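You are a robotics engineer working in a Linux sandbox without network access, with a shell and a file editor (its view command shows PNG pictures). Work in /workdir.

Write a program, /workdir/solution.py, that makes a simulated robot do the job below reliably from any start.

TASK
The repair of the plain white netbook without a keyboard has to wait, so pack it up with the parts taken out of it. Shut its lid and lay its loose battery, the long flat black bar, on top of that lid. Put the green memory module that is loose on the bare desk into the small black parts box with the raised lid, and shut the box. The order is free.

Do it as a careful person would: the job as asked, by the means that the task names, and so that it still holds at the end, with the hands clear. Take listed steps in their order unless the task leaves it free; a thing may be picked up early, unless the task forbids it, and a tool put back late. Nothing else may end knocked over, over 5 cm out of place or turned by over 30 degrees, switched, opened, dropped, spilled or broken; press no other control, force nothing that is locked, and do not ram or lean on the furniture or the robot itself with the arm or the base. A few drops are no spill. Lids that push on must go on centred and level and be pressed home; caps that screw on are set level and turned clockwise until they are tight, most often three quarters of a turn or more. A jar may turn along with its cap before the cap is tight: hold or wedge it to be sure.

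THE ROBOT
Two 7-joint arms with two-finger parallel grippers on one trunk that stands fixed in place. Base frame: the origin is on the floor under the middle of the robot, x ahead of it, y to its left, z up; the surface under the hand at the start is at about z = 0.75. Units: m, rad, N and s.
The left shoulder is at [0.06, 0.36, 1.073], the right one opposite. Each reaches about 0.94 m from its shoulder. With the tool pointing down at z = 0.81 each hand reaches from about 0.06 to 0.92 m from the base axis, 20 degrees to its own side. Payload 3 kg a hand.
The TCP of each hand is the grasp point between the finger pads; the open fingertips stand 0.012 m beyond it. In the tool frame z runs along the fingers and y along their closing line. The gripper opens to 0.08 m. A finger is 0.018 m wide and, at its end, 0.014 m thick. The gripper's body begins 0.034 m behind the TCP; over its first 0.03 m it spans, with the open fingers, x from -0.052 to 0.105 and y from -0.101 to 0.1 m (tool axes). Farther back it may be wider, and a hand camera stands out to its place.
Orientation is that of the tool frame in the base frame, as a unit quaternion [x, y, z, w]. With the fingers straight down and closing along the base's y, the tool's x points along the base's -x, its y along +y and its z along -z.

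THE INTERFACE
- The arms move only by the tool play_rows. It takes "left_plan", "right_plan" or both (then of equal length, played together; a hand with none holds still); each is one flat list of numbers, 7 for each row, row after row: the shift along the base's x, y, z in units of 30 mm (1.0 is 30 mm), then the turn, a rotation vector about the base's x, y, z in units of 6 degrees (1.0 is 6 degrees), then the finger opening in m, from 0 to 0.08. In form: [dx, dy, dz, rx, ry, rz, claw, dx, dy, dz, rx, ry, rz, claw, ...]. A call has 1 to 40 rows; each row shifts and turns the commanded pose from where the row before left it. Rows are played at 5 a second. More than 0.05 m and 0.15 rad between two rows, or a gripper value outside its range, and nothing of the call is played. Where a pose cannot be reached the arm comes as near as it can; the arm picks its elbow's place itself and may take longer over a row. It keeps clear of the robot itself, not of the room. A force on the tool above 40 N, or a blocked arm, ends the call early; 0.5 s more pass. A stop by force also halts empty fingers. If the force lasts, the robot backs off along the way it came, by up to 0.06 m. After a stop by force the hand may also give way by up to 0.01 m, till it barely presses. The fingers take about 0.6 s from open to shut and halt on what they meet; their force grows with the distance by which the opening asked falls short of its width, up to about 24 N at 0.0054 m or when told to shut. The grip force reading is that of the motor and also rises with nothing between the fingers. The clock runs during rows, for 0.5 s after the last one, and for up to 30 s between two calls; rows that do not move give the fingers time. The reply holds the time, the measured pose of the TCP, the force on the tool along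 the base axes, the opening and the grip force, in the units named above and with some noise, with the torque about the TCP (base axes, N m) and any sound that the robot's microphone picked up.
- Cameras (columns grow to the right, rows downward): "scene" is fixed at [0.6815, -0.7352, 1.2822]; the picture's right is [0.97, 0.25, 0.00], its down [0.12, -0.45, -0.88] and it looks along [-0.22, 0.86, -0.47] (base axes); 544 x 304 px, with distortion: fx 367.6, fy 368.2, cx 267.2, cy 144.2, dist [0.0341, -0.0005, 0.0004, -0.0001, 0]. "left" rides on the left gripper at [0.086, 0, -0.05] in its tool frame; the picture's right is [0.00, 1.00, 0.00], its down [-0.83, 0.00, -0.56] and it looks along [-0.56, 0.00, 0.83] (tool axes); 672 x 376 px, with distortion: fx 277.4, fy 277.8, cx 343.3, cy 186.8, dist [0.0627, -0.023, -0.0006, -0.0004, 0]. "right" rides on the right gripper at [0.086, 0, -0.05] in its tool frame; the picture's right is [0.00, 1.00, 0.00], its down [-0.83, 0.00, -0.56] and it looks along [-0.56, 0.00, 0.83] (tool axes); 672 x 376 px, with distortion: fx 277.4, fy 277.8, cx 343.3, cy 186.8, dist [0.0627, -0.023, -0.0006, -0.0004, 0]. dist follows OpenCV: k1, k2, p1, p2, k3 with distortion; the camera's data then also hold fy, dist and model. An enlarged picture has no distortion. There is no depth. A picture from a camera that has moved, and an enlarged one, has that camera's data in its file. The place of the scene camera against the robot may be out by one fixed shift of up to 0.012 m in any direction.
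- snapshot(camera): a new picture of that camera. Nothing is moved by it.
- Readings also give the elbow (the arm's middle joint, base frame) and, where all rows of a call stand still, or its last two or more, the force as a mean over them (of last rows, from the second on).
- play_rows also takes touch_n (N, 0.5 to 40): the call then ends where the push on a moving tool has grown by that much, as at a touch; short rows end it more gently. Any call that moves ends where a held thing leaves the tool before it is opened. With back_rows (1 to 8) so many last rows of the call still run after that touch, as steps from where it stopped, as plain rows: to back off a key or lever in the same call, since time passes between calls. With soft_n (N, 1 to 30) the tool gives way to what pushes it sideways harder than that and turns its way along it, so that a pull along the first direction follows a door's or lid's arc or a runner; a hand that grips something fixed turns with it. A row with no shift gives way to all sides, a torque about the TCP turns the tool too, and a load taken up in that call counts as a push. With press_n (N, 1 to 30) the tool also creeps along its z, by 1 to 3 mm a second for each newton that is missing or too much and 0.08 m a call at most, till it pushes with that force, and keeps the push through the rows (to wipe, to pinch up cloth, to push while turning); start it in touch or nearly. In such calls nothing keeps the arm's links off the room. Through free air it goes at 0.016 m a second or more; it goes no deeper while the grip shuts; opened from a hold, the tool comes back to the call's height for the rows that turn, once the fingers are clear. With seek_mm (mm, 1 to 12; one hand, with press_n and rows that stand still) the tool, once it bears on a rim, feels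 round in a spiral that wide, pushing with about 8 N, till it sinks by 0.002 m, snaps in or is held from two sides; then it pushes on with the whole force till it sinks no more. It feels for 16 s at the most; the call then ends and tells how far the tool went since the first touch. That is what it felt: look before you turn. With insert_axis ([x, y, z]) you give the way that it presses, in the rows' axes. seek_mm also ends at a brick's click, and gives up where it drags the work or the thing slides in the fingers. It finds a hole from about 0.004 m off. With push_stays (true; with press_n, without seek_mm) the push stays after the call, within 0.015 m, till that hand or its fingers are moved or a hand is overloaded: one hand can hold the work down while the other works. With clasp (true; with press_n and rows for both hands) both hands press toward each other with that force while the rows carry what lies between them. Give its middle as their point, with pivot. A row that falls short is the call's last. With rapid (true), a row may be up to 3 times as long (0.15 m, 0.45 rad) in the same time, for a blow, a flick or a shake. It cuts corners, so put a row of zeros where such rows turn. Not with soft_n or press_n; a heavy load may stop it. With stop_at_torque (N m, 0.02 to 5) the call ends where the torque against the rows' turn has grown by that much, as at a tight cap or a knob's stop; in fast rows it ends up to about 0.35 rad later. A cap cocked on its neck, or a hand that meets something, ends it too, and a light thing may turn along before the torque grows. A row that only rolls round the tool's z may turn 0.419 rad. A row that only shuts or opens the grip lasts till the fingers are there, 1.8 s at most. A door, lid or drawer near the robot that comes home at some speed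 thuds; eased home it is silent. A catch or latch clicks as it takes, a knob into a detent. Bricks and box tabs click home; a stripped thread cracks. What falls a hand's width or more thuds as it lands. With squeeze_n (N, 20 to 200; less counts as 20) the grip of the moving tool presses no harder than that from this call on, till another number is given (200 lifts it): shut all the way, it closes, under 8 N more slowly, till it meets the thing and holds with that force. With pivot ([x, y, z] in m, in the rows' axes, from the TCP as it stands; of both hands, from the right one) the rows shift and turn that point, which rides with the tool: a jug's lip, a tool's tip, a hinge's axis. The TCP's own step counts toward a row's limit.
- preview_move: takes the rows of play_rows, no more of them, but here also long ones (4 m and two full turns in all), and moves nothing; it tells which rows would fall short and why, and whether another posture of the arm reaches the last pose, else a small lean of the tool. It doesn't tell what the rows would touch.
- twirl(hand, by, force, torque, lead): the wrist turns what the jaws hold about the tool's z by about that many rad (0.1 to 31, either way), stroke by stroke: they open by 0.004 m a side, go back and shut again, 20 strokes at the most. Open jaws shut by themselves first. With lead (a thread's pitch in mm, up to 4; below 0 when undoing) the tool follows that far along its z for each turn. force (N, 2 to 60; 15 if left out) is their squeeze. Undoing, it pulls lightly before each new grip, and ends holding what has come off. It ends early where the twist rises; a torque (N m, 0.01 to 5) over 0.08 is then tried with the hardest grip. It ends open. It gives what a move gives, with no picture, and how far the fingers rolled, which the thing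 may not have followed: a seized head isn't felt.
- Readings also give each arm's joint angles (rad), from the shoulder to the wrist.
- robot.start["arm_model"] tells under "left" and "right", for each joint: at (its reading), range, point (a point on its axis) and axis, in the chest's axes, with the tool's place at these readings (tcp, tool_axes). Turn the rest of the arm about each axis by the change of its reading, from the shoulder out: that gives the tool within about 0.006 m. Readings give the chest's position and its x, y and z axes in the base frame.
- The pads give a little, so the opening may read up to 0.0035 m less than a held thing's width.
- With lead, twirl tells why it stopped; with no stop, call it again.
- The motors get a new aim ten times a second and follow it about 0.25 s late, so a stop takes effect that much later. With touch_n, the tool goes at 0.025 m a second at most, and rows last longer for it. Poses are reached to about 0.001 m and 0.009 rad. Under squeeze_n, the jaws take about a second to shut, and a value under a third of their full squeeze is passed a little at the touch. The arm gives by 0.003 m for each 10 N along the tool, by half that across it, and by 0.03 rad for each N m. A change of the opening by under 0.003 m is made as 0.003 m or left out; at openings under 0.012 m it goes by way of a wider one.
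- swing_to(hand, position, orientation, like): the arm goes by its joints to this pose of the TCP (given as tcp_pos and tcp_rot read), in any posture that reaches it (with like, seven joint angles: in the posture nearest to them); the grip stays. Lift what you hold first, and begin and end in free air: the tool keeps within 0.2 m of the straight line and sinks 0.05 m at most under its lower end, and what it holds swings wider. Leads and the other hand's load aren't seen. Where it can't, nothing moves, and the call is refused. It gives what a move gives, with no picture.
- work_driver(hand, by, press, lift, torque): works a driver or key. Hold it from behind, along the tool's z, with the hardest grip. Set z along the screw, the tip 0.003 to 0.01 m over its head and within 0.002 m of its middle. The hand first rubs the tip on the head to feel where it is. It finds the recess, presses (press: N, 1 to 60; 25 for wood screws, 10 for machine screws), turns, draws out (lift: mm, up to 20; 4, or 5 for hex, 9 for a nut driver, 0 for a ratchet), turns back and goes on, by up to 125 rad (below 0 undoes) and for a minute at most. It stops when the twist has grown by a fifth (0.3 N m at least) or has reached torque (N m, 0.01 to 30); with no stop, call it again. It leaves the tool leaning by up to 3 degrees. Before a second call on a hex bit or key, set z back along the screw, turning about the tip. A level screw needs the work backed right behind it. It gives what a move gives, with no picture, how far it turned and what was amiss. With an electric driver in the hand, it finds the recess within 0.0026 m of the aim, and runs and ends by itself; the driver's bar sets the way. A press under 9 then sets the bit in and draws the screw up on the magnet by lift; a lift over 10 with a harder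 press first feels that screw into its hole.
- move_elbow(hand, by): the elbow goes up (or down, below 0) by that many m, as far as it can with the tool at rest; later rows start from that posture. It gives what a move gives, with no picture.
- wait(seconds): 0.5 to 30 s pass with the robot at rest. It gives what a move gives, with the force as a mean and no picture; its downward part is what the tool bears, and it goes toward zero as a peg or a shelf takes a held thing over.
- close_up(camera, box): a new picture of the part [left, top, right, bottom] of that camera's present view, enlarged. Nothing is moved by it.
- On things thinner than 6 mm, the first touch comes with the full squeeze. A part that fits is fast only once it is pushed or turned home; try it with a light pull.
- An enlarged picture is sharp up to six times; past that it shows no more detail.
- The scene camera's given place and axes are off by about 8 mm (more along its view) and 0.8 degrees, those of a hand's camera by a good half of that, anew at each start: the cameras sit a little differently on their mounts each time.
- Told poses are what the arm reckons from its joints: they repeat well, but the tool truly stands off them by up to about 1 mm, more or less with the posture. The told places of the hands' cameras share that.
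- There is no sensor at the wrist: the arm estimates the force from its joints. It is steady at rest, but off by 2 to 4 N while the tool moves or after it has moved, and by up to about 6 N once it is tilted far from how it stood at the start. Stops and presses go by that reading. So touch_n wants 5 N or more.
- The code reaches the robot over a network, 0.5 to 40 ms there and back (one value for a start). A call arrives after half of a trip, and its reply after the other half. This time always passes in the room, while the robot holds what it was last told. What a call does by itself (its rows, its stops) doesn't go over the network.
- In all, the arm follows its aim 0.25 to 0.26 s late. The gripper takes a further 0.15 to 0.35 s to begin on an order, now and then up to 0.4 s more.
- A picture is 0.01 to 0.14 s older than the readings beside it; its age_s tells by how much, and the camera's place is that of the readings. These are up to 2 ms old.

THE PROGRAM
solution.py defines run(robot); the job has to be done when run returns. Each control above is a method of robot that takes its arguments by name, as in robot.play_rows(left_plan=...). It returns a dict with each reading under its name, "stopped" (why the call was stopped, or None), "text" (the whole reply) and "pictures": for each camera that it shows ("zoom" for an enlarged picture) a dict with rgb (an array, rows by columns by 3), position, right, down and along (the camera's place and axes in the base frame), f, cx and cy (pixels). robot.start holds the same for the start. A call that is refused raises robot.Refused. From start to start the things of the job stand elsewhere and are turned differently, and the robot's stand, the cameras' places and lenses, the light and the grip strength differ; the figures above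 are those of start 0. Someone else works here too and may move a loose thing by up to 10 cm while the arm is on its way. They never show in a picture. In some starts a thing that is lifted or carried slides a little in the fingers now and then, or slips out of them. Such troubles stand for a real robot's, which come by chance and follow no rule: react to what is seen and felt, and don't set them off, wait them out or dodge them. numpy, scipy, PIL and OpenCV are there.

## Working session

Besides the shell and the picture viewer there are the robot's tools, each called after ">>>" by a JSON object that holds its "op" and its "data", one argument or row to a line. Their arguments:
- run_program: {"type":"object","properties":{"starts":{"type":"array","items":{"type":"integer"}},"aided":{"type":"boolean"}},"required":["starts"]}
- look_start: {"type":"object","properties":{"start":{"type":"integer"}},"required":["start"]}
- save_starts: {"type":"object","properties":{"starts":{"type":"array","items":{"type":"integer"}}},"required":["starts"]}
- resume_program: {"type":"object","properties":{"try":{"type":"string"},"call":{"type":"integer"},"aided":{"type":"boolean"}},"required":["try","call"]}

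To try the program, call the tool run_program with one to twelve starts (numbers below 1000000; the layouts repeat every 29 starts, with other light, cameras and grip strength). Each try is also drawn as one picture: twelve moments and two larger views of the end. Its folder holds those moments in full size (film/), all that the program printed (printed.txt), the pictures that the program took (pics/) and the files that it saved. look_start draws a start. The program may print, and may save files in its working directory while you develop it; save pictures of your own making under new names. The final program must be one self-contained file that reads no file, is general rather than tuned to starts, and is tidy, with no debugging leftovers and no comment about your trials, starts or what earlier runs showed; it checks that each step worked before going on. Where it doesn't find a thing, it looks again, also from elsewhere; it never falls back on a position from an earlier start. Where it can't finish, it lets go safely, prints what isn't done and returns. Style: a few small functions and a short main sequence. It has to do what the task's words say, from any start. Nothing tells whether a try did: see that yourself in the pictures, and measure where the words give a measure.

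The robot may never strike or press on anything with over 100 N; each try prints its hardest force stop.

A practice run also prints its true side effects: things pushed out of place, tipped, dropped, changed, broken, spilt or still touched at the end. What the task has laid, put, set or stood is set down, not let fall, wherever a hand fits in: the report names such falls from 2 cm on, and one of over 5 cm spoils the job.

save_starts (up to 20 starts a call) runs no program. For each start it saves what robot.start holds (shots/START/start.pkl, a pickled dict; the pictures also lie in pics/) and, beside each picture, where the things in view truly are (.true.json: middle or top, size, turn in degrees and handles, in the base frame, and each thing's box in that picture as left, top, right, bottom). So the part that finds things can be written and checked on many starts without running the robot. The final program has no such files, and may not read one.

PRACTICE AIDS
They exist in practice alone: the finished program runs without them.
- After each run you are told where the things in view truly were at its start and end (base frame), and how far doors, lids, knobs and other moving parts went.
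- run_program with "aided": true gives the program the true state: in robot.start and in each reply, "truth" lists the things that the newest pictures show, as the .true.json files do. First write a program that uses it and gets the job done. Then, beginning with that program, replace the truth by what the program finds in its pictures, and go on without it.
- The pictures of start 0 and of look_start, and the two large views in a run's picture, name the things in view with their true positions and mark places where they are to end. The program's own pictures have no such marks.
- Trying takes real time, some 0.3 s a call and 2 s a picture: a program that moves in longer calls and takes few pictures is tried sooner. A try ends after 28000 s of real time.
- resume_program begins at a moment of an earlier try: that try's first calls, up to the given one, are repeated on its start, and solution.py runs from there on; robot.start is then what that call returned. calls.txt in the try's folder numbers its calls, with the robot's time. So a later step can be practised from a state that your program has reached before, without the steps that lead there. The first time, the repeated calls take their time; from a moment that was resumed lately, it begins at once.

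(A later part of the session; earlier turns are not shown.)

```bash
cd /workdir/dev; cat build.sh; ./build.sh; wc -l parts/* ../solution.py; cat parts/a_models.py parts/b_vision.py
```

```text
#!/bin/bash
cd /workdir/dev/parts; cat a_*.py b_*.py c_*.py d_*.py e_*.py > ../sol.py
if [ "$1" = clean ]; then cp ../sol.py /workdir/solution.py; else cat ../sol.py z_debug.py > /workdir/solution.py; fi
python3 -c "import ast;ast.parse(open('/workdir/solution.py').read())"; wc -l ../sol.py
683 ../sol.py
  143 parts/a_models.py
  143 parts/b_vision.py
  116 parts/c_arm.py
  115 parts/d_bench.py
  166 parts/e_steps.py
   49 parts/z_debug.py
  732 ../solution.py
 1464 total
"""Pack up the plain netbook: shut it, lay its battery on it, and shut its memory module in the box.

A pose is [x, y, z, yaw, lean x, lean y]; a thing's pose ends with the angle of its lid.
Each frame has z up. A lid's hinge runs along x on the +y side; a hand's camera sits on its -x side.
"""

from copy import copy
from functools import cache
from itertools import product
from typing import NamedTuple

import cv2
import numpy as np
from scipy.ndimage import binary_opening, maximum_filter, minimum_filter
from scipy.optimize import differential_evolution, least_squares
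from scipy.spatial.transform import Rotation

DESK = 0.75
TRAVEL = 0.96  # a TCP this high is clear of everything on the desk
TIP = 0.012  # from the TCP to the fingertips
UP = np.array([0.0, 0.0, 1.0])
CUBE = np.array(list(product((-0.5, 0.5), repeat=3)))


class Setback(Exception):
    """A step did not go as planned."""


class Kind(NamedTuple):
    name: str
    colour: str
    blocks: tuple  # (middle, size) of the body, then of the shut lid
    rim: float  # how far inside and outside its outline the colour is tested
    distance: float  # how high above the desk it is looked at from
    sure: float  # the evidence in each view from which it counts as found
    heights: tuple = (0,)  # how high above the desk it may rest
    hinge: tuple = ()
    angles: tuple = (0,)  # the lid angles that a search starts from
    top: float = 0  # the height of the shut lid
    latched: bool = False


NETBOOK = Kind("netbook", "white", (((0, 0, 0.022), (0.265, 0.182, 0.006)), ((0, -0.003, 0.03), (0.265, 0.178, 0.003))),
               0.01, 0.38, 42, hinge=(0, 0.086, 0.032), angles=(1.6, 1.8, 2, 2.2, 2.4), top=0.038)
BOX = Kind("parts box", "dark", (((0, 0, 0.018), (0.135, 0.11, 0.022)), ((0, 0, 0.033), (0.134, 0.11, 0.004))),
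           0.012, 0.3, 13, hinge=(0, 0.055, 0.031), angles=(1.55, 1.8), top=0.035, latched=True)
BATTERY = Kind("battery", "dark", (((0, 0, 0.009), (0.188, 0.046, 0.018)),), 0.01, 0.28, 14, (0, 0.02, 0.038))
MODULE = Kind("memory module", "green", (((0, 0, 0.001), (0.068, 0.03, 0.002)),), 0.006, 0.26, 6, np.arange(0, 0.13, 0.01))
BOX_FLOOR = 0.007


def ramp(value, zero, one):
    return np.clip((value - zero) / (one - zero), 0, 1)


def barrier(clearance):
    """A cost that rises steeply over the last centimetre of clearance."""
    return 10 * (np.exp(-np.maximum(clearance, 0) / 0.003) - np.minimum(clearance, 0) / 0.003)


def wrap(angle):
    return (angle + np.pi) % (2 * np.pi) - np.pi


def heading(angle):
    return np.array([np.cos(angle), np.sin(angle), 0])


def frame(pose):
    """The axes of a pose as columns; its -z is tipped toward its lean."""
    return (Rotation.from_rotvec([pose[5], -pose[4], 0]) * Rotation.from_rotvec(pose[3] * UP)).as_matrix()


def posed(points, pose):
    return points @ frame(pose).T + pose[:3]


def raised(pose, by):
    return np.r_[pose[:3] + by, pose[3:]]


def line(poses, step):
    """The straight lines through the poses, in steps no longer than that."""
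    path = [poses[0]]
    for goal in poses[1:]:
        change = goal - path[-1]
        count = max(np.linalg.norm(change[:3]) / step, (abs(change[3]) + np.linalg.norm(change[4:])) / 0.14)
        path += list(np.linspace(path[-1], goal, int(count) + 2)[1:])
    return path


def filled(middle, size, step=0.014):
    """Points all through a block."""
    return np.stack(np.meshgrid(*[np.linspace(-s / 2, s / 2, int(s / step + 1.9)) for s in size]), -1).reshape(-1, 3) + middle


def fingers(opening):
    """Points all through each of the two tapered fingers, in the hand's frame."""
    x, y, z = np.array(list(product((-0.009, 0, 0.009), (0, 0.5, 1), np.linspace(0, 0.046, 4)))).T
    finger = np.c_[x, opening / 2 + y * (0.014 + 0.26 * z), z - TIP]
    return [finger, finger * (1, -1, 1)]


HAND = np.vstack([filled((0, 0, 0.04), (0.066, 0.204, 0.012)), filled((-0.026, 0, 0.047), (0.157, 0.05, 0.026)),
                  filled((0, 0, 0.1), (0.1, 0.204, 0))[::2], filled((0, 0, 0.15), (0.18, 0.18, 0))[::2]])


class Thing:
    """A kind of thing at a pose, with the origin and axes of its body and of its lid."""

    def __init__(self, kind, pose):
        self.kind, self.pose = kind, np.array(pose, float)
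        self.at, self.axes, self.angle = self.pose[:3], frame(pose), pose[6]
        frames = [(self.at, self.axes)]
        if kind.hinge:
            lid = self.axes @ Rotation.from_rotvec([-self.angle, 0, 0]).as_matrix()
            frames.append((self.at + (self.axes - lid) @ kind.hinge, lid))
        self.blocks = [(origin + axes @ middle, axes, np.array(size))
                       for (origin, axes), (middle, size) in zip(frames, kind.blocks)]

    def opened(self, angle):
        return Thing(self.kind, [*self.pose[:6], angle])

    def corners(self):
        return [middle + CUBE * size @ axes.T for middle, axes, size in self.blocks]

    def points(self, step):
        return np.vstack([middle + filled(0, size, step) @ axes.T for middle, axes, size in self.blocks])

    def gap(self, points):
        """Each point's distance from the thing."""
        beyond = np.array([abs((points - middle) @ axes) - size / 2 for middle, axes, size in self.blocks])
        return np.linalg.norm(beyond.clip(0), axis=-1).min(axis=0)

    def margins(self, points):
        """How far each point lies within the body's outline, seen from above."""
        middle, axes, size = self.blocks[0]
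        return (size / 2 - abs((points - middle) @ axes))[:, :2].min(axis=1)

    def holds(self, other):
        return self.margins(other.corners()[0]).min() > 0



def colour_maps(rgb):
    """How far each pixel is wood, white, green or dark, judged against the desk's own colour."""
    image = cv2.GaussianBlur(rgb.astype(np.float32), (0, 0), 0.8)
    yellow = image[..., :2].min(axis=2) - image[..., 2]
    desk = np.median(image[yellow >= 0.7 * np.percentile(yellow, 98)], axis=0)
    r, g, b = np.moveaxis(image / desk * np.float32([0.72, 0.54, 0.25]) + 0.01, 2, 0)
    wood = ramp(b / g, 0.8, 0.65) * ramp(g / r, 0.5, 0.6) * ramp(g / r, 1, 0.9) * ramp(r, 0.18, 0.28)
    white = ramp(b, 0.3, 0.55) * (1 - wood)
    green = ramp(r / g, 0.95, 0.65) * ramp(b / g, 1.1, 0.9) * ramp(g, 0.06, 0.12)
    outlines, _ = cv2.findContours(np.uint8(green > 0.4), cv2.RETR_EXTERNAL, cv2.CHAIN_APPROX_SIMPLE)
    for outline in outlines:
        cv2.fillConvexPoly(green, cv2.convexHull(outline), 1)
    dark = np.clip(1 - wood - white - green, 0, 1)
    return {"wood": wood, "bare": minimum_filter(wood, 9), "white": white, "green": green, "dark": dark}


class View:
    """A hand camera's picture as undistorted colour maps."""

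    def __init__(self, camera, picture):
        self.camera, self.eye = camera, np.array(picture["position"])
        self.axes = np.array([picture["right"], picture["down"], picture["along"]]).T
        self.focal, self.centre = np.array([picture["f"], picture["fy"]]), np.array([picture["cx"], picture["cy"]])
        lens = np.c_[np.diag([*self.focal, 0])[:, :2], [*self.centre, 1]], np.array(picture["dist"], float)
        self.maps = {name: cv2.undistort(m, *lens) for name, m in colour_maps(picture["rgb"]).items()}
        self.seen = cv2.erode(cv2.undistort(np.ones_like(self.maps["wood"]), *lens), np.ones((5, 5)))

    def without(self, blocks, border):
        """The view without what lies behind the blocks, and so many pixels round them."""
        view = copy(self)
        view.seen = self.seen.copy()
        for points in blocks:
            hull = cv2.convexHull(np.int32(self.project(points)))
            cv2.polylines(cv2.fillConvexPoly(view.seen, hull, 0), [hull], True, 0, 2 * border)
        return view

    def project(self, points, mount=np.zeros(6)):
        """Pixels of points, for a camera that is shifted and turned on its mount by that much."""
        local = ((points - self.eye) @ self.axes - mount[:3]) @ Rotation.from_rotvec(mount[3:]).as_matrix()
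        return local[..., :2] / np.maximum(local[..., 2:], 0.01) * self.focal + self.centre

    def read(self, colour, pixels):
        value, seen = (cv2.remap(m, np.float32(pixels), None, cv2.INTER_LINEAR) for m in (self.maps[colour], self.seen))
        return value * seen, seen


def probes(thing, grow):
    """Points round the edge of each block, that far outside it."""
    ring = np.array([p for a in (-0.5, 0.5) for b in np.linspace(-0.4, 0.4, 5) for p in ((a, b, 0), (b, a, 0))])
    return np.vstack([middle + ring * (size + 2 * grow) @ axes.T for middle, axes, size in thing.blocks])


def guesses(views, kind, centre, radius):
    """The few poses at which the views show the kind's colour inside its outline and not outside."""
    cell = kind.rim / 2 + 0.001
    pad, n = int(0.3 / cell), int(2 * radius / cell)
    ticks = np.arange(-pad, n + pad) * cell - radius
    grid = np.stack(np.meshgrid(centre[0] + ticks, centre[1] + ticks, 0, indexing="ij"), -1)[:, :, 0]

    @cache
    def layer(level):
        colour, seen = np.sum([v.read(kind.colour, v.project(grid + UP * level * cell)) for v in views], axis=0)
        return (colour - seen / 2) / (seen + 0.5)

    def total(points):
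        return sum(layer(k)[pad + i:pad + i + n, pad + j:pad + j + n] for i, j, k in np.int32(np.rint(points / cell)))

    found, best = [], []
    for height, angle, yaw in product(kind.heights, kind.angles, np.radians(range(0, 360 if kind.hinge else 180, 6))):
        pose = np.array([0, 0, DESK + height, yaw, 0, 0, angle])
        thing = Thing(kind, pose)
        score = total(probes(thing, -kind.rim)) - total(probes(thing, kind.rim))
        pose[:2] = grid[pad:, pad:][np.unravel_index(score.argmax(), score.shape)][:2]
        found.append((score.max() * (1 - height), pose))
    for _, pose in sorted(found, key=lambda f: -f[0]):
        if all(np.linalg.norm(pose[:2] - p[:2]) > 0.03 or abs(wrap(pose - p))[3:].max() > 0.5 for p in best):
            best.append(pose)
    return best[:14]


def outline(pixels):
    """Points round the blocks with these corner pixels: each one's mix of the corners, and its outward normal."""
    blocks, unit, found = np.float32(pixels).reshape(-1, 8, 2), np.eye(len(pixels)), []
    for index, block in enumerate(blocks):
        hull = 8 * index + cv2.convexHull(block, returnPoints=False)[:, 0]
        others = [cv2.convexHull(other) for other in np.delete(blocks, index, axis=0)]
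        for a, b in zip(hull, np.roll(hull, -1)):
            side = pixels[b] - pixels[a]
            length = np.linalg.norm(side)
            for t in np.linspace(0.1, 0.9, min(int(length / 7), 20)):
                if all(cv2.pointPolygonTest(o, tuple(pixels[a] + t * side), True) < 6 * index - 3 for o in others):
                    found.append([*(unit[a] * (1 - t) + unit[b] * t), side[1] / length, -side[0] / length])
    return np.hsplit(np.array(found or [[*unit[0], 0, 0]]), [-2])


def edges(view, mount, thing, reach):
    """The seen points of the thing's outline, the pixel of the nearest edge for each, and whether that is strong."""
    mixes, normals = outline(view.project(np.vstack(thing.corners()), mount))
    steps = np.arange(-reach - 2, reach + 2.1, 0.5)
    line = view.project(mixes @ np.vstack(thing.corners()), mount)[:, None] + steps[:, None] * normals[:, None]
    value, seen = view.read(thing.kind.colour, line)
    drop = (value[:, :-8] + value[:, 2:-6] - value[:, 6:-2] - value[:, 8:]) / 2
    best = (drop * (1 - 0.3 * (steps[4:-4] / reach) ** 2)).argmax(axis=1)
    rows = np.flatnonzero(seen.min(axis=1) > 0.9)
    return mixes[rows], normals[rows], line[rows, best[rows] + 4], drop[rows, best[rows]] > 0.35


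class Fit(NamedTuple):
    evidence: float  # points of the outline that lie on an edge, less those that do not
    thing: Thing


def fit(views, kind, guess):
    """Pull a guess, and the cameras' mounts with it, onto the edges."""
    spread = np.array([0.05, 0.05, 0.02 if kind.heights[-1] else 0.002, 0.5, 0.015, 0.015, 0.3] + 2 * ([0.003] * 3 + [0.005] * 3))

    def unpack(x):
        return Thing(kind, guess + (x * spread)[:7]), dict(zip(("left", "right"), (x * spread)[7:].reshape(2, 6)))

    def misses(x, soft):
        thing, mounts = unpack(x)
        corners = np.vstack(thing.corners())
        miss = np.concatenate([((v.project(mix @ corners, mounts[v.camera]) - edge) * normal).sum(axis=1)[strong]
                               for v, (mix, normal, edge, strong) in zip(views, matches)])
        return np.r_[2 * x, np.sign(miss) * np.sqrt(np.log1p((miss / soft) ** 2)) * soft]

    x = np.zeros(len(spread))
    for reach in (14, 9, 5, 3, 2):
        thing, mounts = unpack(x)
        matches = [edges(v, mounts[v.camera], thing, reach) for v in views]
        x = least_squares(misses, x, args=[reach / 3], max_nfev=8).x
    strong = np.concatenate([match[3] for match in matches])
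    return Fit(strong.sum() - (~strong).sum() - x @ x, unpack(x)[0])


def find(views, kind, centre, radius):
    """The best fit of the kind to the views within that distance of the centre."""
    fits = [fit(views, kind, guess) for guess in guesses(views, kind, centre, radius)]
    fits = [f for f in fits if f.thing.angle > min(kind.angles) - 0.6]
    return max(fits, key=lambda f: f.evidence, default=Fit(0, None))
```

```bash
cd /workdir/dev; cat parts/c_arm.py parts/d_bench.py
```

```text
class Arm:
    """One arm: what it reaches, how it moves, and what it holds."""

    def __init__(self, robot, name):
        self.robot, self.name, self.reply = robot, name, robot.start
        self.shoulder = np.add(robot.start["chest position"], robot.start["arm_model"][name]["point"][1])
        self.side = np.sign(self.shoulder[1])
        self.opening, self.load, self.taken_at, self.clicked = 0.08, [], None, False

    def bearing(self, point):
        return np.arctan2(*(point[:2] - self.shoulder[:2])[::-1])

    def easy_yaw(self, point):
        """The middle of the wrist's range of yaw at that point."""
        return self.bearing(point) - self.side * np.pi / 4

    def unwrapped(self, pose):
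        pose = np.array(pose, float)
        pose[3] = self.easy_yaw(pose) + wrap(pose[3] - self.easy_yaw(pose))
        return pose

    def pose(self):
        axes = Rotation.from_quat(self.reply[f"{self.name}_tcp_rot"]).as_matrix() * (-1, 1, -1)
        lean = -axes[:2, 2] / np.sinc(np.arccos(min(1, axes[2, 2])) / np.pi)
        ahead = axes[:, 0] @ frame([0, 0, 0, 0, *lean])
        return self.unwrapped([*self.reply[f"{self.name}_tcp_pos"], np.arctan2(ahead[1], ahead[0]), *lean])

    def width(self):
        return self.reply[f"{self.name}_opening"]

    def spare(self, pose):
        """How much farther the arm could stretch at that pose, and how much more it could fold."""
        up = frame(pose)[:, 2]
        wrist = pose[:3] + 0.207 * up - self.shoulder
        across = np.sqrt(wrist @ wrist - (wrist @ up) ** 2)
        return 0.719 - np.hypot(wrist @ up, across - 0.088), across - 0.29

    def strain(self, pose):
        """A cost for being near the end of the reach or of the wrist's range, and for leaning."""
        return barrier(min(self.spare(pose))) + (wrap(pose[3] - self.easy_yaw(pose)) / 2.7) ** 16 + 4 * pose[4:] @ pose[4:]

    def play(self, goals, step, **how):
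        """Go through the goals in straight lines. Gives the reason for a stop, or None."""
        path = line([self.pose(), *map(self.unwrapped, goals)], step)
        rows = [[*(b - a)[:3] / 0.03, *Rotation.from_matrix(frame(b) @ frame(a).T).as_rotvec(degrees=True) / 6, self.opening]
                for a, b in zip(path, path[1:] + path[-1:])]
        for first in range(0, len(rows), 40):
            self.reply = self.robot.play_rows(**{f"{self.name}_plan": np.ravel(rows[first:first + 40]).tolist()}, **how)
            self.clicked |= "click" in self.reply["text"]
            if "left the tool" in self.reply["text"]:
                self.load = []
                raise Setback(f"the {self.name} hand lost what it held")
            if self.reply["stopped"]:
                return self.reply["stopped"]
        return None

    def move(self, *goals, step=0.04, **how):
        if stopped := self.play(goals, step, **how):
            raise Setback(f"the {self.name} arm stopped: {stopped}")
        if np.linalg.norm(self.pose()[:3] - goals[-1][:3]) > 0.01:
            raise Setback(f"the {self.name} arm fell short")

    def touch(self, goal, force):
        """Go down to the goal, or somewhat beyond it, until something bears the hand. Gives how far above it that is."""
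        self.play([raised(goal, 0.012 * UP)], 0.01, touch_n=force)
        for push in (force, force + 4):
            if not self.play([raised(goal, -0.03 * UP)], 0.0012, touch_n=push):
                raise Setback(f"the {self.name} hand touched nothing")
        return self.pose()[2] - goal[2]

    def set_fingers(self, opening):
        self.opening = opening
        self.play([], 1)
        self.play([self.pose()] * 3, 1)

    def release(self):
        """Open the fingers a little round the load and rise from it."""
        self.set_fingers(min(self.width() + 0.012, 0.08))
        self.load = []
        self.move(raised(self.pose(), 0.04 * UP), step=0.01)

    def rise(self):
        pose = self.pose()
        if pose[2] < TRAVEL - 0.02:
            self.move(raised(pose, (TRAVEL - pose[2]) * UP), step=0.025)

    def park(self):
        """Go aside, and take up the posture of the start again."""
        goal = np.array([0.38, 0.52 * self.side, 1.1, 0, 0, 0])
        if np.linalg.norm(self.pose()[:3] - goal[:3]) > 0.02:
            self.rise()
            self.play([goal], 0.04)
            self.reply = self.robot.swing_to(hand=self.name, position=goal[:3].tolist(), orientation=[0, 1, 0, 0],
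                                             like=self.robot.start[f"{self.name}_joint angles"])

    def view(self):
        return View(self.name, self.robot.snapshot(camera=self.name)["pictures"][self.name])

    def look(self, spot, turn, height):
        """View a spot of the desk at a slant, from as near to the wanted side as the arm reaches."""
        yaw = self.easy_yaw(spot) + turn
        eye = np.array([*spot, DESK + height]) - 0.4 * height * heading(yaw)
        for _ in range(200):
            lean = np.arctan2((spot - eye[:2]) @ heading(yaw)[:2], height) - 0.5
            pose = np.r_[eye, yaw, lean * heading(yaw)[:2]]
            pose[:3] -= frame(pose) @ (-0.086, 0, 0.05)
            stretch, fold = self.spare(pose)
            if min(stretch, fold) > 0.01:
                break
            eye += 0.005 * np.sign(stretch - fold) * heading(self.bearing(pose))
        self.rise()
        self.opening = 0.08
        self.play([raised(pose, max(0, TRAVEL - pose[2]) * UP)], 0.04)
        return self.view().without([posed(finger, self.pose()) for finger in fingers(0.08)], 24)


class Bench:
    """Both arms, and what their cameras have shown of the desk."""

    CELL = 0.005
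    GRID = np.stack(np.meshgrid(np.arange(0.1, 1.15, CELL), np.arange(-0.6, 0.6, CELL), DESK, indexing="ij"), -1)[:, :, 0]
    LEVELS = np.arange(0.005, 0.13, 0.01)

    def __init__(self, robot):
        self.robot, self.arms = robot, [Arm(robot, "left"), Arm(robot, "right")]
        self.known, self.blocked, self.rings, self.overview = {}, [], [], []
        self.free, self.heights = np.zeros((len(self.LEVELS), *self.GRID.shape[:2])), None

    def use(self, arm):
        for other in self.arms:
            if other is not arm:
                other.park()
        return arm

    def ring(self, spot, height, turns=(2.1, 0, -2.1)):
        """Views from round a spot, by the arms that are near it. They are kept until something is handled."""
        for centre, how, views in self.rings:
            if np.linalg.norm(centre - spot) < 0.07 and how == turns:
                return views
        near = [np.linalg.norm(spot - arm.shoulder[:2]) for arm in self.arms]
        views = [self.use(arm).look(spot, arm.side * turn, height)
                 for arm, distance in zip(self.arms, near) if distance < min(near) + 0.14 for turn in turns]
        for view, (index, level) in product(views, enumerate(self.LEVELS)):
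            pixels = view.project(self.GRID + level * UP)
            self.free[index] += view.read("bare", pixels)[0] + 0.6 * (level > NETBOOK.top) * view.read("white", pixels)[0]
        self.rings.append((spot, turns, views))
        return views

    def spots(self, kind):
        """Where to look for a thing: where it was last seen, then where views of the whole desk suggest."""
        if kind.name in self.known:
            yield self.known[kind.name].at[:2]
            if kind.hinge:
                return
        for ahead, turns in ((0.6, (2, 0, -2)), (0.45, (1.3, -1.3)), (0.75, (2.3, 0.8, -0.8, -2.3))):
            if kind.name in self.known or not self.overview or ahead != 0.6:
                self.overview = [view for side in (0.16, -0.16) for view in self.ring(np.array([ahead, side]), 0.45, turns)]
            best = find(self.overview, kind, (0.6, 0), 0.48)
            if best.evidence > 0:
                yield best.thing.at[:2]

    def locate(self, *kinds):
        """Look closely until the thing is found as one of these kinds, the likelier ones first."""
        lids = [thing.corners()[1] for thing in self.known.values() if thing.angle > 1 and not kinds[0].hinge]
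        for spot in self.spots(kinds[0]):
            for turns, extra in (((2.1, 0, -2.1), 0), ((1.6, -0.5, -2.3), 0.08)):
                views = [view.without(lids, 2) for view in self.ring(spot, kinds[0].distance + extra, turns)]
                for kind in kinds:
                    best = find(views, kind, spot, 0.13)
                    if best.evidence > kind.sure * len(views):
                        self.known[kind.name] = best.thing
                        return best.thing
        raise Setback(f"the {kinds[0].name} was not found")

    def approach(self, arm, pose, opening):
        """Bring a hand down from above to a pose near its work."""
        self.use(arm).rise()
        arm.opening, self.rings = opening, []
        arm.move(raised(pose, max(0, TRAVEL - pose[2]) * UP))
        arm.move(pose, step=0.01, touch_n=9)

    def cells(self, points):
        return np.int32((points - self.GRID[0, 0])[:, :2] / self.CELL + 0.5).clip(0, np.array(self.GRID.shape[:2]) - 1)

    def map_heights(self, *ignored):
        """Work out how high things may stand on the desk, without the ignored ones."""
        hull = cv2.convexHull(np.int32(np.argwhere(minimum_filter(self.free[0], 7).T > 1.5)))
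        solid = (self.free < 0.9) & (cv2.fillConvexPoly(np.zeros(self.GRID.shape[:2]), hull, 1) > 0)
        for k in range(1, len(solid)):
            solid[k] = binary_opening(solid[k] & maximum_filter(solid[k - 1], 3), np.ones((1 + k // 2, 1 + k // 2)))
        heights = DESK + 0.01 * solid.sum(axis=0)
        for thing in self.known.values():
            points, cover = thing.points(0.004), np.zeros_like(heights)
            np.maximum.at(cover, tuple(self.cells(points).T), points[:, 2])
            heights[maximum_filter(cover, 7 if thing.kind.hinge else 5) > 0] = DESK
            heights = np.maximum(heights, cover * (thing not in ignored))
        self.heights = maximum_filter(heights, 3)

    def depth(self, points):
        return self.heights[tuple(self.cells(points).T)] - points[:, 2]

    def crowding(self, points):
        under = (self.depth(points) + 0.005).clip(0)
        return 40 * under.max() + 600 * under.mean()

    def cost(self, arm, pose, thing):
        """How awkward a pose is: for the arm, among the clutter, near that thing, and near where a hand was stopped."""
        hand = posed(HAND, pose)
        apart = [np.linalg.norm([*(pose - old)[:2], 0.03 * np.sin(pose[3] - old[3])]) for old in self.blocked]
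        return arm.strain(pose) + self.crowding(hand) + barrier(thing.gap(hand)).sum() + 8 * ramp(np.array(apart), 0.015, 0).sum()

    def route(self, arm, via, goal):
        """Cost and poses for taking the load by way of one pose to just above another, as low as the desk allows."""
        points = np.vstack([HAND, *fingers(arm.width()), *arm.load])
        poses = np.array(line([arm.pose(), via, goal], 0.032))
        needed = [pose[2] + self.depth(posed(points, pose)).max() for pose in poses]
        poses[:, 2] = maximum_filter(needed, 3) + 0.013 + np.ptp(arm.load[0][:, 2]) / 2
        poses = np.vstack([poses, raised(goal, 0.03 * UP)])
        lengths = np.linalg.norm(np.diff(poses[:, :3], axis=0), axis=1)
        return lengths @ (5 + 30 * ramp(poses[:-1, 2] - goal[2], 0.04, 0.1)) + max(map(arm.strain, poses)), poses

    def carry(self, arm, goal):
        """Take the load to just above the goal, by a way on which it is seldom high."""
        self.map_heights()
        goal = arm.unwrapped(goal)
        vias = [raised(goal, away * heading(angle)) for away in (0.07, 0.12, 0.18) for angle in np.radians(range(0, 360, 15))]
        _, poses = min((self.route(arm, via, goal) for via in [goal, *vias]), key=lambda r: r[0])
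        arm.move(poses[0], step=0.012)
        arm.move(*poses[1:], step=0.045)
```

```bash
cd /workdir/dev; cat parts/e_steps.py parts/z_debug.py; cat lg.sh
```

```text
def cheapest(plan, limits):
    """The arguments, within plus and minus the limits, at which the plan (cost, ...) costs least."""
    return differential_evolution(lambda x: plan(*x)[0], [(-limit, limit) for limit in limits],
                                  maxiter=40, popsize=14, tol=0, seed=0, polish=False).x


def behind_lid(thing, along, turn, clear=0):
    """The pose, turned as given, whose shut fingers lie against the back of the lid near its edge."""
    (middle, axes, size), hand = thing.blocks[1], frame([0, 0, 0, *turn])
    up, outward = hand[:, 2], -axes[:, 1]
    back = np.cross(up, thing.axes[:, 0])
    edge = middle + axes @ (along, -size[1] / 2, thing.kind.top - thing.kind.blocks[1][0][2])
    tip = edge - 0.125 * size[1] * (up if outward @ back > 0 else outward)
    return np.r_[tip + (abs(back @ hand) @ (0.009, 0.016, 0) + clear) * back + TIP * up, turn]


def resting(pose, points, height):
    """The pose at which the lowest of the hand's points is that high above the desk."""
    return raised(pose, (DESK + height - posed(points, pose)[:, 2].min()) * UP)


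def plan_shutting(bench, arm, thing):
    """Cost, arm, the poses that get behind the lid and sweep it down, and the pose that presses it home."""
    stages = [thing.opened(angle) for angle in np.linspace(max(thing.angle, 0.25), 0.25, 13)]
    wider = thing.opened(stages[0].angle + 0.016 / thing.blocks[1][2][1])

    def plan(along, yaw, *leans, every=4):
        yaw += arm.easy_yaw(thing.at)
        turns = np.linspace([yaw, *leans[:2]], [yaw, *leans[2:]], len(stages))
        entry = behind_lid(wider, along, turns[0], 0.008)
        sweep = [behind_lid(stage, along, turn) for stage, turn in zip(stages[::every], turns[::every])]
        press = resting(np.r_[thing.at + along * thing.axes[:, 0], turns[-1]], np.vstack(fingers(0)), thing.kind.top)
        states = [stages[0], *stages[::every], thing.opened(0)]
        cost = max(bench.cost(arm, pose, state) for pose, state in zip([entry, *sweep, press], states))
        cost += arm.strain(raised(entry, 0.06 * frame(entry)[:, 2])) + arm.strain(press)
        return cost + 100 * along ** 2 + np.cos(yaw - thing.pose[3]) ** 2, arm, entry, sweep, press

    return plan(*cheapest(plan, (0.042, 2.8, 0.6, 0.6, 0.4, 0.4)), every=1)


def shut(bench, kind):
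    """Push a lid down from behind with shut fingers, press it home, and feel that it lies level."""
    thing = bench.locate(kind, kind._replace(angles=(0, 0.5, 1)))
    bench.map_heights(thing)
    _, arm, entry, sweep, press = min((plan_shutting(bench, arm, thing) for arm in bench.arms), key=lambda p: p[0])
    bench.approach(arm, raised(entry, 0.06 * frame(entry)[:, 2]), 0)
    arm.move(entry, step=0.004, touch_n=9)
    arm.move(*sweep, step=0.004, touch_n=14)
    lifted = raised(sweep[-1], 0.008 * UP)
    arm.move(lifted, raised(press, (lifted[2] - press[2]) * UP), touch_n=9)
    if abs(arm.touch(press, 12)) > 0.006 or kind.latched and not any(each.clicked for each in bench.arms):
        raise Setback(f"the {kind.name}'s lid is not home")
    bench.known[kind.name] = thing.opened(0)


def plan_grip(bench, arm, thing, offset, holder):
    """Cost, pose, opening and the load in the hand's frame for a grip across the thing, that far from its middle.

    In a tight place the hand may pitch, or come down askew so that the shutting fingers turn the thing.
    """
    (middle, size), options = thing.kind.blocks[0], []
    skews = np.linspace(-0.8, 0.8, 7) * (1 - abs(offset) / (size[0] / 2 - 0.012))
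    for yaw, skew, pitch, left, right in product(thing.pose[3] + np.array([0, np.pi]), skews, (0, -0.2, 0.2, -0.4, 0.4),
                                                 (0.012, 0.004), (0.012, 0.004)):
        opening = size[1] / np.cos(skew) + 0.018 * abs(np.tan(skew)) + left + right
        spot = [*thing.at[:2], max(thing.at[2], DESK)] - offset * heading(yaw) + (left - right) / 2 * heading(yaw + skew + np.pi / 2)
        pose = np.r_[spot, yaw + skew, pitch * heading(yaw + skew)[:2]]
        load = posed(filled(middle, size) + (offset, 0, 0), [*pose[:4], 0, 0])
        pose[:3] += TIP * frame(pose)[:, 2] + 0.009 * abs(pitch) * UP
        points = posed(np.vstack(fingers(opening)), pose)
        off_the_rim = max(holder.margins(points).min(), -holder.margins(points).max())
        cost = bench.cost(arm, pose, holder) + bench.crowding(points) + barrier(off_the_rim - 0.003)
        cost += 30 * abs(offset) + 8 * abs(pitch) + 4 * abs(skew) - 60 * (left + right)
        options.append((cost, pose, opening, (load - pose[:3]) @ frame(pose)))
    return min((option for option in options if option[2] <= 0.08), key=lambda o: o[0])


def plan_drop(bench, arm, grip, load, holder, height):
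    """Cost and pose for setting the load down well within the holder's outline."""
    points = np.vstack([load, *fingers(np.ptp(load[:, 1]) + 0.012)])

    def plan(x, y, yaw, *lean):
        pose = resting(np.r_[holder.at + (x, y, 0), arm.easy_yaw(holder.at) + yaw, lean], points, height)
        cost = bench.cost(arm, pose, holder) + barrier(holder.margins(posed(points, pose)).min() - 0.009)
        laid = posed(load, pose)
        cost += 80 * laid[:, 2].std() + 200 * np.sum((laid.mean(axis=0) - holder.at)[:2] ** 2)
        return cost + 0.1 * abs(pose[3] - arm.unwrapped(grip)[3]) - 10 * holder.margins(laid).min(), pose

    return plan(*cheapest(plan, (0.06, 0.06, 2.8, 0.4, 0.4)))


def plan_transfers(bench, thing, holder, height):
    """For each arm and place of the grip: the costs of grip and drop, arm, grip pose, opening, load, drop pose."""
    bench.map_heights(thing, holder)
    for arm, offset in product(bench.arms, np.array([0, -1, 1, -2, 2]) * min(thing.kind.blocks[0][1][0] / 7, 0.018)):
        grip_cost, grip, opening, load = plan_grip(bench, arm, thing, offset, holder)
        drop_cost, drop = plan_drop(bench, arm, grip, load, holder, height)
        yield (grip_cost, drop_cost), arm, grip, opening, load, drop


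def pick(bench, arm, kind, grip, opening, load):
    """Feel down beside the thing to what it lies on, and grip it."""
    bench.approach(arm, raised(grip, 0.07 * UP), opening)
    if arm.touch(grip, 6) > 0.012:
        raise Setback(f"a finger came down on something near the {kind.name}")
    arm.set_fingers(0)
    if abs(arm.width() - np.ptp(load[:, 1])) > 0.005:
        arm.release()
        raise Setback(f"the {kind.name} is not in the fingers")
    arm.load, arm.taken_at = [load], arm.pose()


def stow(bench, kind, holder_kind, height):
    """Set a thing down at that height within the holder's outline, and see that it lies there."""
    holder, thing = bench.locate(holder_kind), bench.locate(kind)
    costs, arm, grip, opening, load, drop = min(plan_transfers(bench, thing, holder, height), key=lambda p: sum(p[0]))
    if holder.holds(thing) and costs[0] > 8:
        print(f"The {kind.name} has slipped into its place, where no hand gets at it.")
        return
    pick(bench, arm, kind, grip, opening, load)
    try:
        bench.carry(arm, drop)
        if arm.touch(drop, 6) > 0.016:
            raise Setback(f"something is in the way of the {kind.name}")
    finally:
        bench.known[kind.name] = Thing(kind, [*arm.pose()[:2], DESK, drop[3], 0, 0, 0])
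    arm.release()
    if not bench.locate(holder_kind).holds(bench.locate(kind)):
        raise Setback(f"the {kind.name} does not lie where it should")


def recover(bench):
    """Put back whatever a hand still holds, and lift the hands clear."""
    for arm in bench.arms:
        if arm.load:
            bench.carry(arm, arm.taken_at)
            arm.touch(arm.taken_at, 6)
            arm.release()
        arm.rise()


def attempt(bench, step, *arguments):
    """Try a step a few times. Tells whether it worked."""
    for _ in range(8):
        try:
            recover(bench)
            step(bench, *arguments)
            return True
        except (Setback, bench.robot.Refused) as setback:
            print("Setback:", setback)
            bench.blocked += [arm.pose() for arm in bench.arms if arm.pose()[2] < TRAVEL - 0.02]
    return False


def run(robot):
    bench = Bench(robot)
    jobs = ([("shut the netbook", shut, NETBOOK),
             ("lay the battery on its lid", stow, BATTERY, NETBOOK._replace(angles=(0,)), NETBOOK.top)],
            [("put the memory module into the box", stow, MODULE, BOX, BOX_FLOOR),
             ("shut the box", shut, BOX)])
    for steps in jobs:
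        while steps and attempt(bench, *steps[0][1:]):
            steps.pop(0)
        for name, *_ in steps:
            print("Not done:", name)
    attempt(bench, lambda bench: bench.use(None))


import time, pickle
np.set_printoptions(precision=3, suppress=True, linewidth=200)
_log = open("log.txt", "w", buffering=1)
_T0 = time.time()
def _say(*a): print(f"{time.time()-_T0:5.0f}", *a, file=_log)
def _wrap(owner, name, show):
    f = owner[name] if isinstance(owner, dict) else getattr(owner, name)
    def g(*a, **k):
        r = f(*a, **k); show(r, *a, **k); return r
    if isinstance(owner, dict): owner[name] = g
    else: setattr(owner, name, g)
_G = globals()
_wrap(_G, "find", lambda r, v, k, c, rad: _say("find", k.name, len(v), "views r", rad, "->", round(r.evidence), r.thing and r.thing.pose))
_wrap(_G, "plan_shutting", lambda r, *a: _say("plan_shut", r[1].name, round(r[0], 2), "entry", r[2], "press", r[4]))
_wrap(_G, "plan_grip", lambda r, b, a, t, o, *x: _say("plan_grip", a.name, o, round(r[0], 2), r[1], r[2]))
_wrap(_G, "plan_drop", lambda r, b, a, g, l, h, *x: _say("   plan_drop", round(r[0], 2), r[1], "gap %.3f margin %.3f spare %.3f" % (h.gap(posed(HAND, r[1])).min(), h.margins(posed(l, r[1])).min(), a.spare(r[1])[0])))
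_play = Arm.play
def _played(s, goals, step, **how):
    had = bool(s.load); r = "SLIP"
    try: r = _play(s, goals, step, **how); return r
    finally:
        short = "SHORT " + s.reply["text"].split("out of reach")[1][:150] if "out of reach" in s.reply["text"] else ""
        if r or how or had or short or not goals:
            _say("play", s.name, "t", s.reply["t"], how, "at", s.pose(), "F", s.reply[s.name + "_force"], "open", s.width(), r and r[:70], "CLICK" * ("click" in s.reply["text"]), "THUD" * ("thud" in s.reply["text"]) + short)
Arm.play = _played
_VIEWS = []
_vinit = View.__init__
def _vi(s, camera, picture):
    _vinit(s, camera, picture); p = dict(picture); p["rgb"] = cv2.imencode(".png", p["rgb"])[1]
    _VIEWS.append([camera, p, []]); _say("view", len(_VIEWS) - 1, camera, s.eye)
View.__init__ = _vi
def _seen(r, arm): _VIEWS[-1][2] = [posed(block, arm.pose()) for block in fingers(arm.width())]
_wrap(Arm, "view", _seen)
_print = print
_run = run
def run(robot):
    global print
    def print(*a, **k):
        _print(*a, **k)
        if "file" not in k: _say("PRINT", *a)
    try: _run(robot)
    finally: pickle.dump(_VIEWS, open("views.pkl", "wb")); _say("end")
_MAPS = []
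def _mapped(r, s, *ig):
    if ig: _MAPS.append(np.uint8((s.heights - DESK) * 1000)); pickle.dump(_MAPS, open("maps.pkl", "wb"))
_wrap(Bench, "map_heights", _mapped)
_wrap(_G, "pick", lambda r, b, a, k, g, o, l: _say("picked", a.name, "offset %.3f opening %.3f pitch %.2f" % (l[:, 0].mean(), o, np.hypot(*g[4:])), "skew %.2f" % ((g[3] - b.known[k.name].pose[3] + np.pi / 2) % np.pi - np.pi / 2)))
#!/bin/bash
grep -v " view \|plan_grip\|plan_drop\|plan_shut" /workdir/runs/*_start$1/log.txt | grep -v "} at .* None  $" | sed 's/stopped in row \([0-9]*\) ([a-z]* hand): the force on the tool.\{0,25\}/TOUCH\1/; s/{.touch_n.: \([0-9]*\)}/tn\1/; s/  */ /g; s/memory //; s/parts //' | cut -c1-${2:-170}
```

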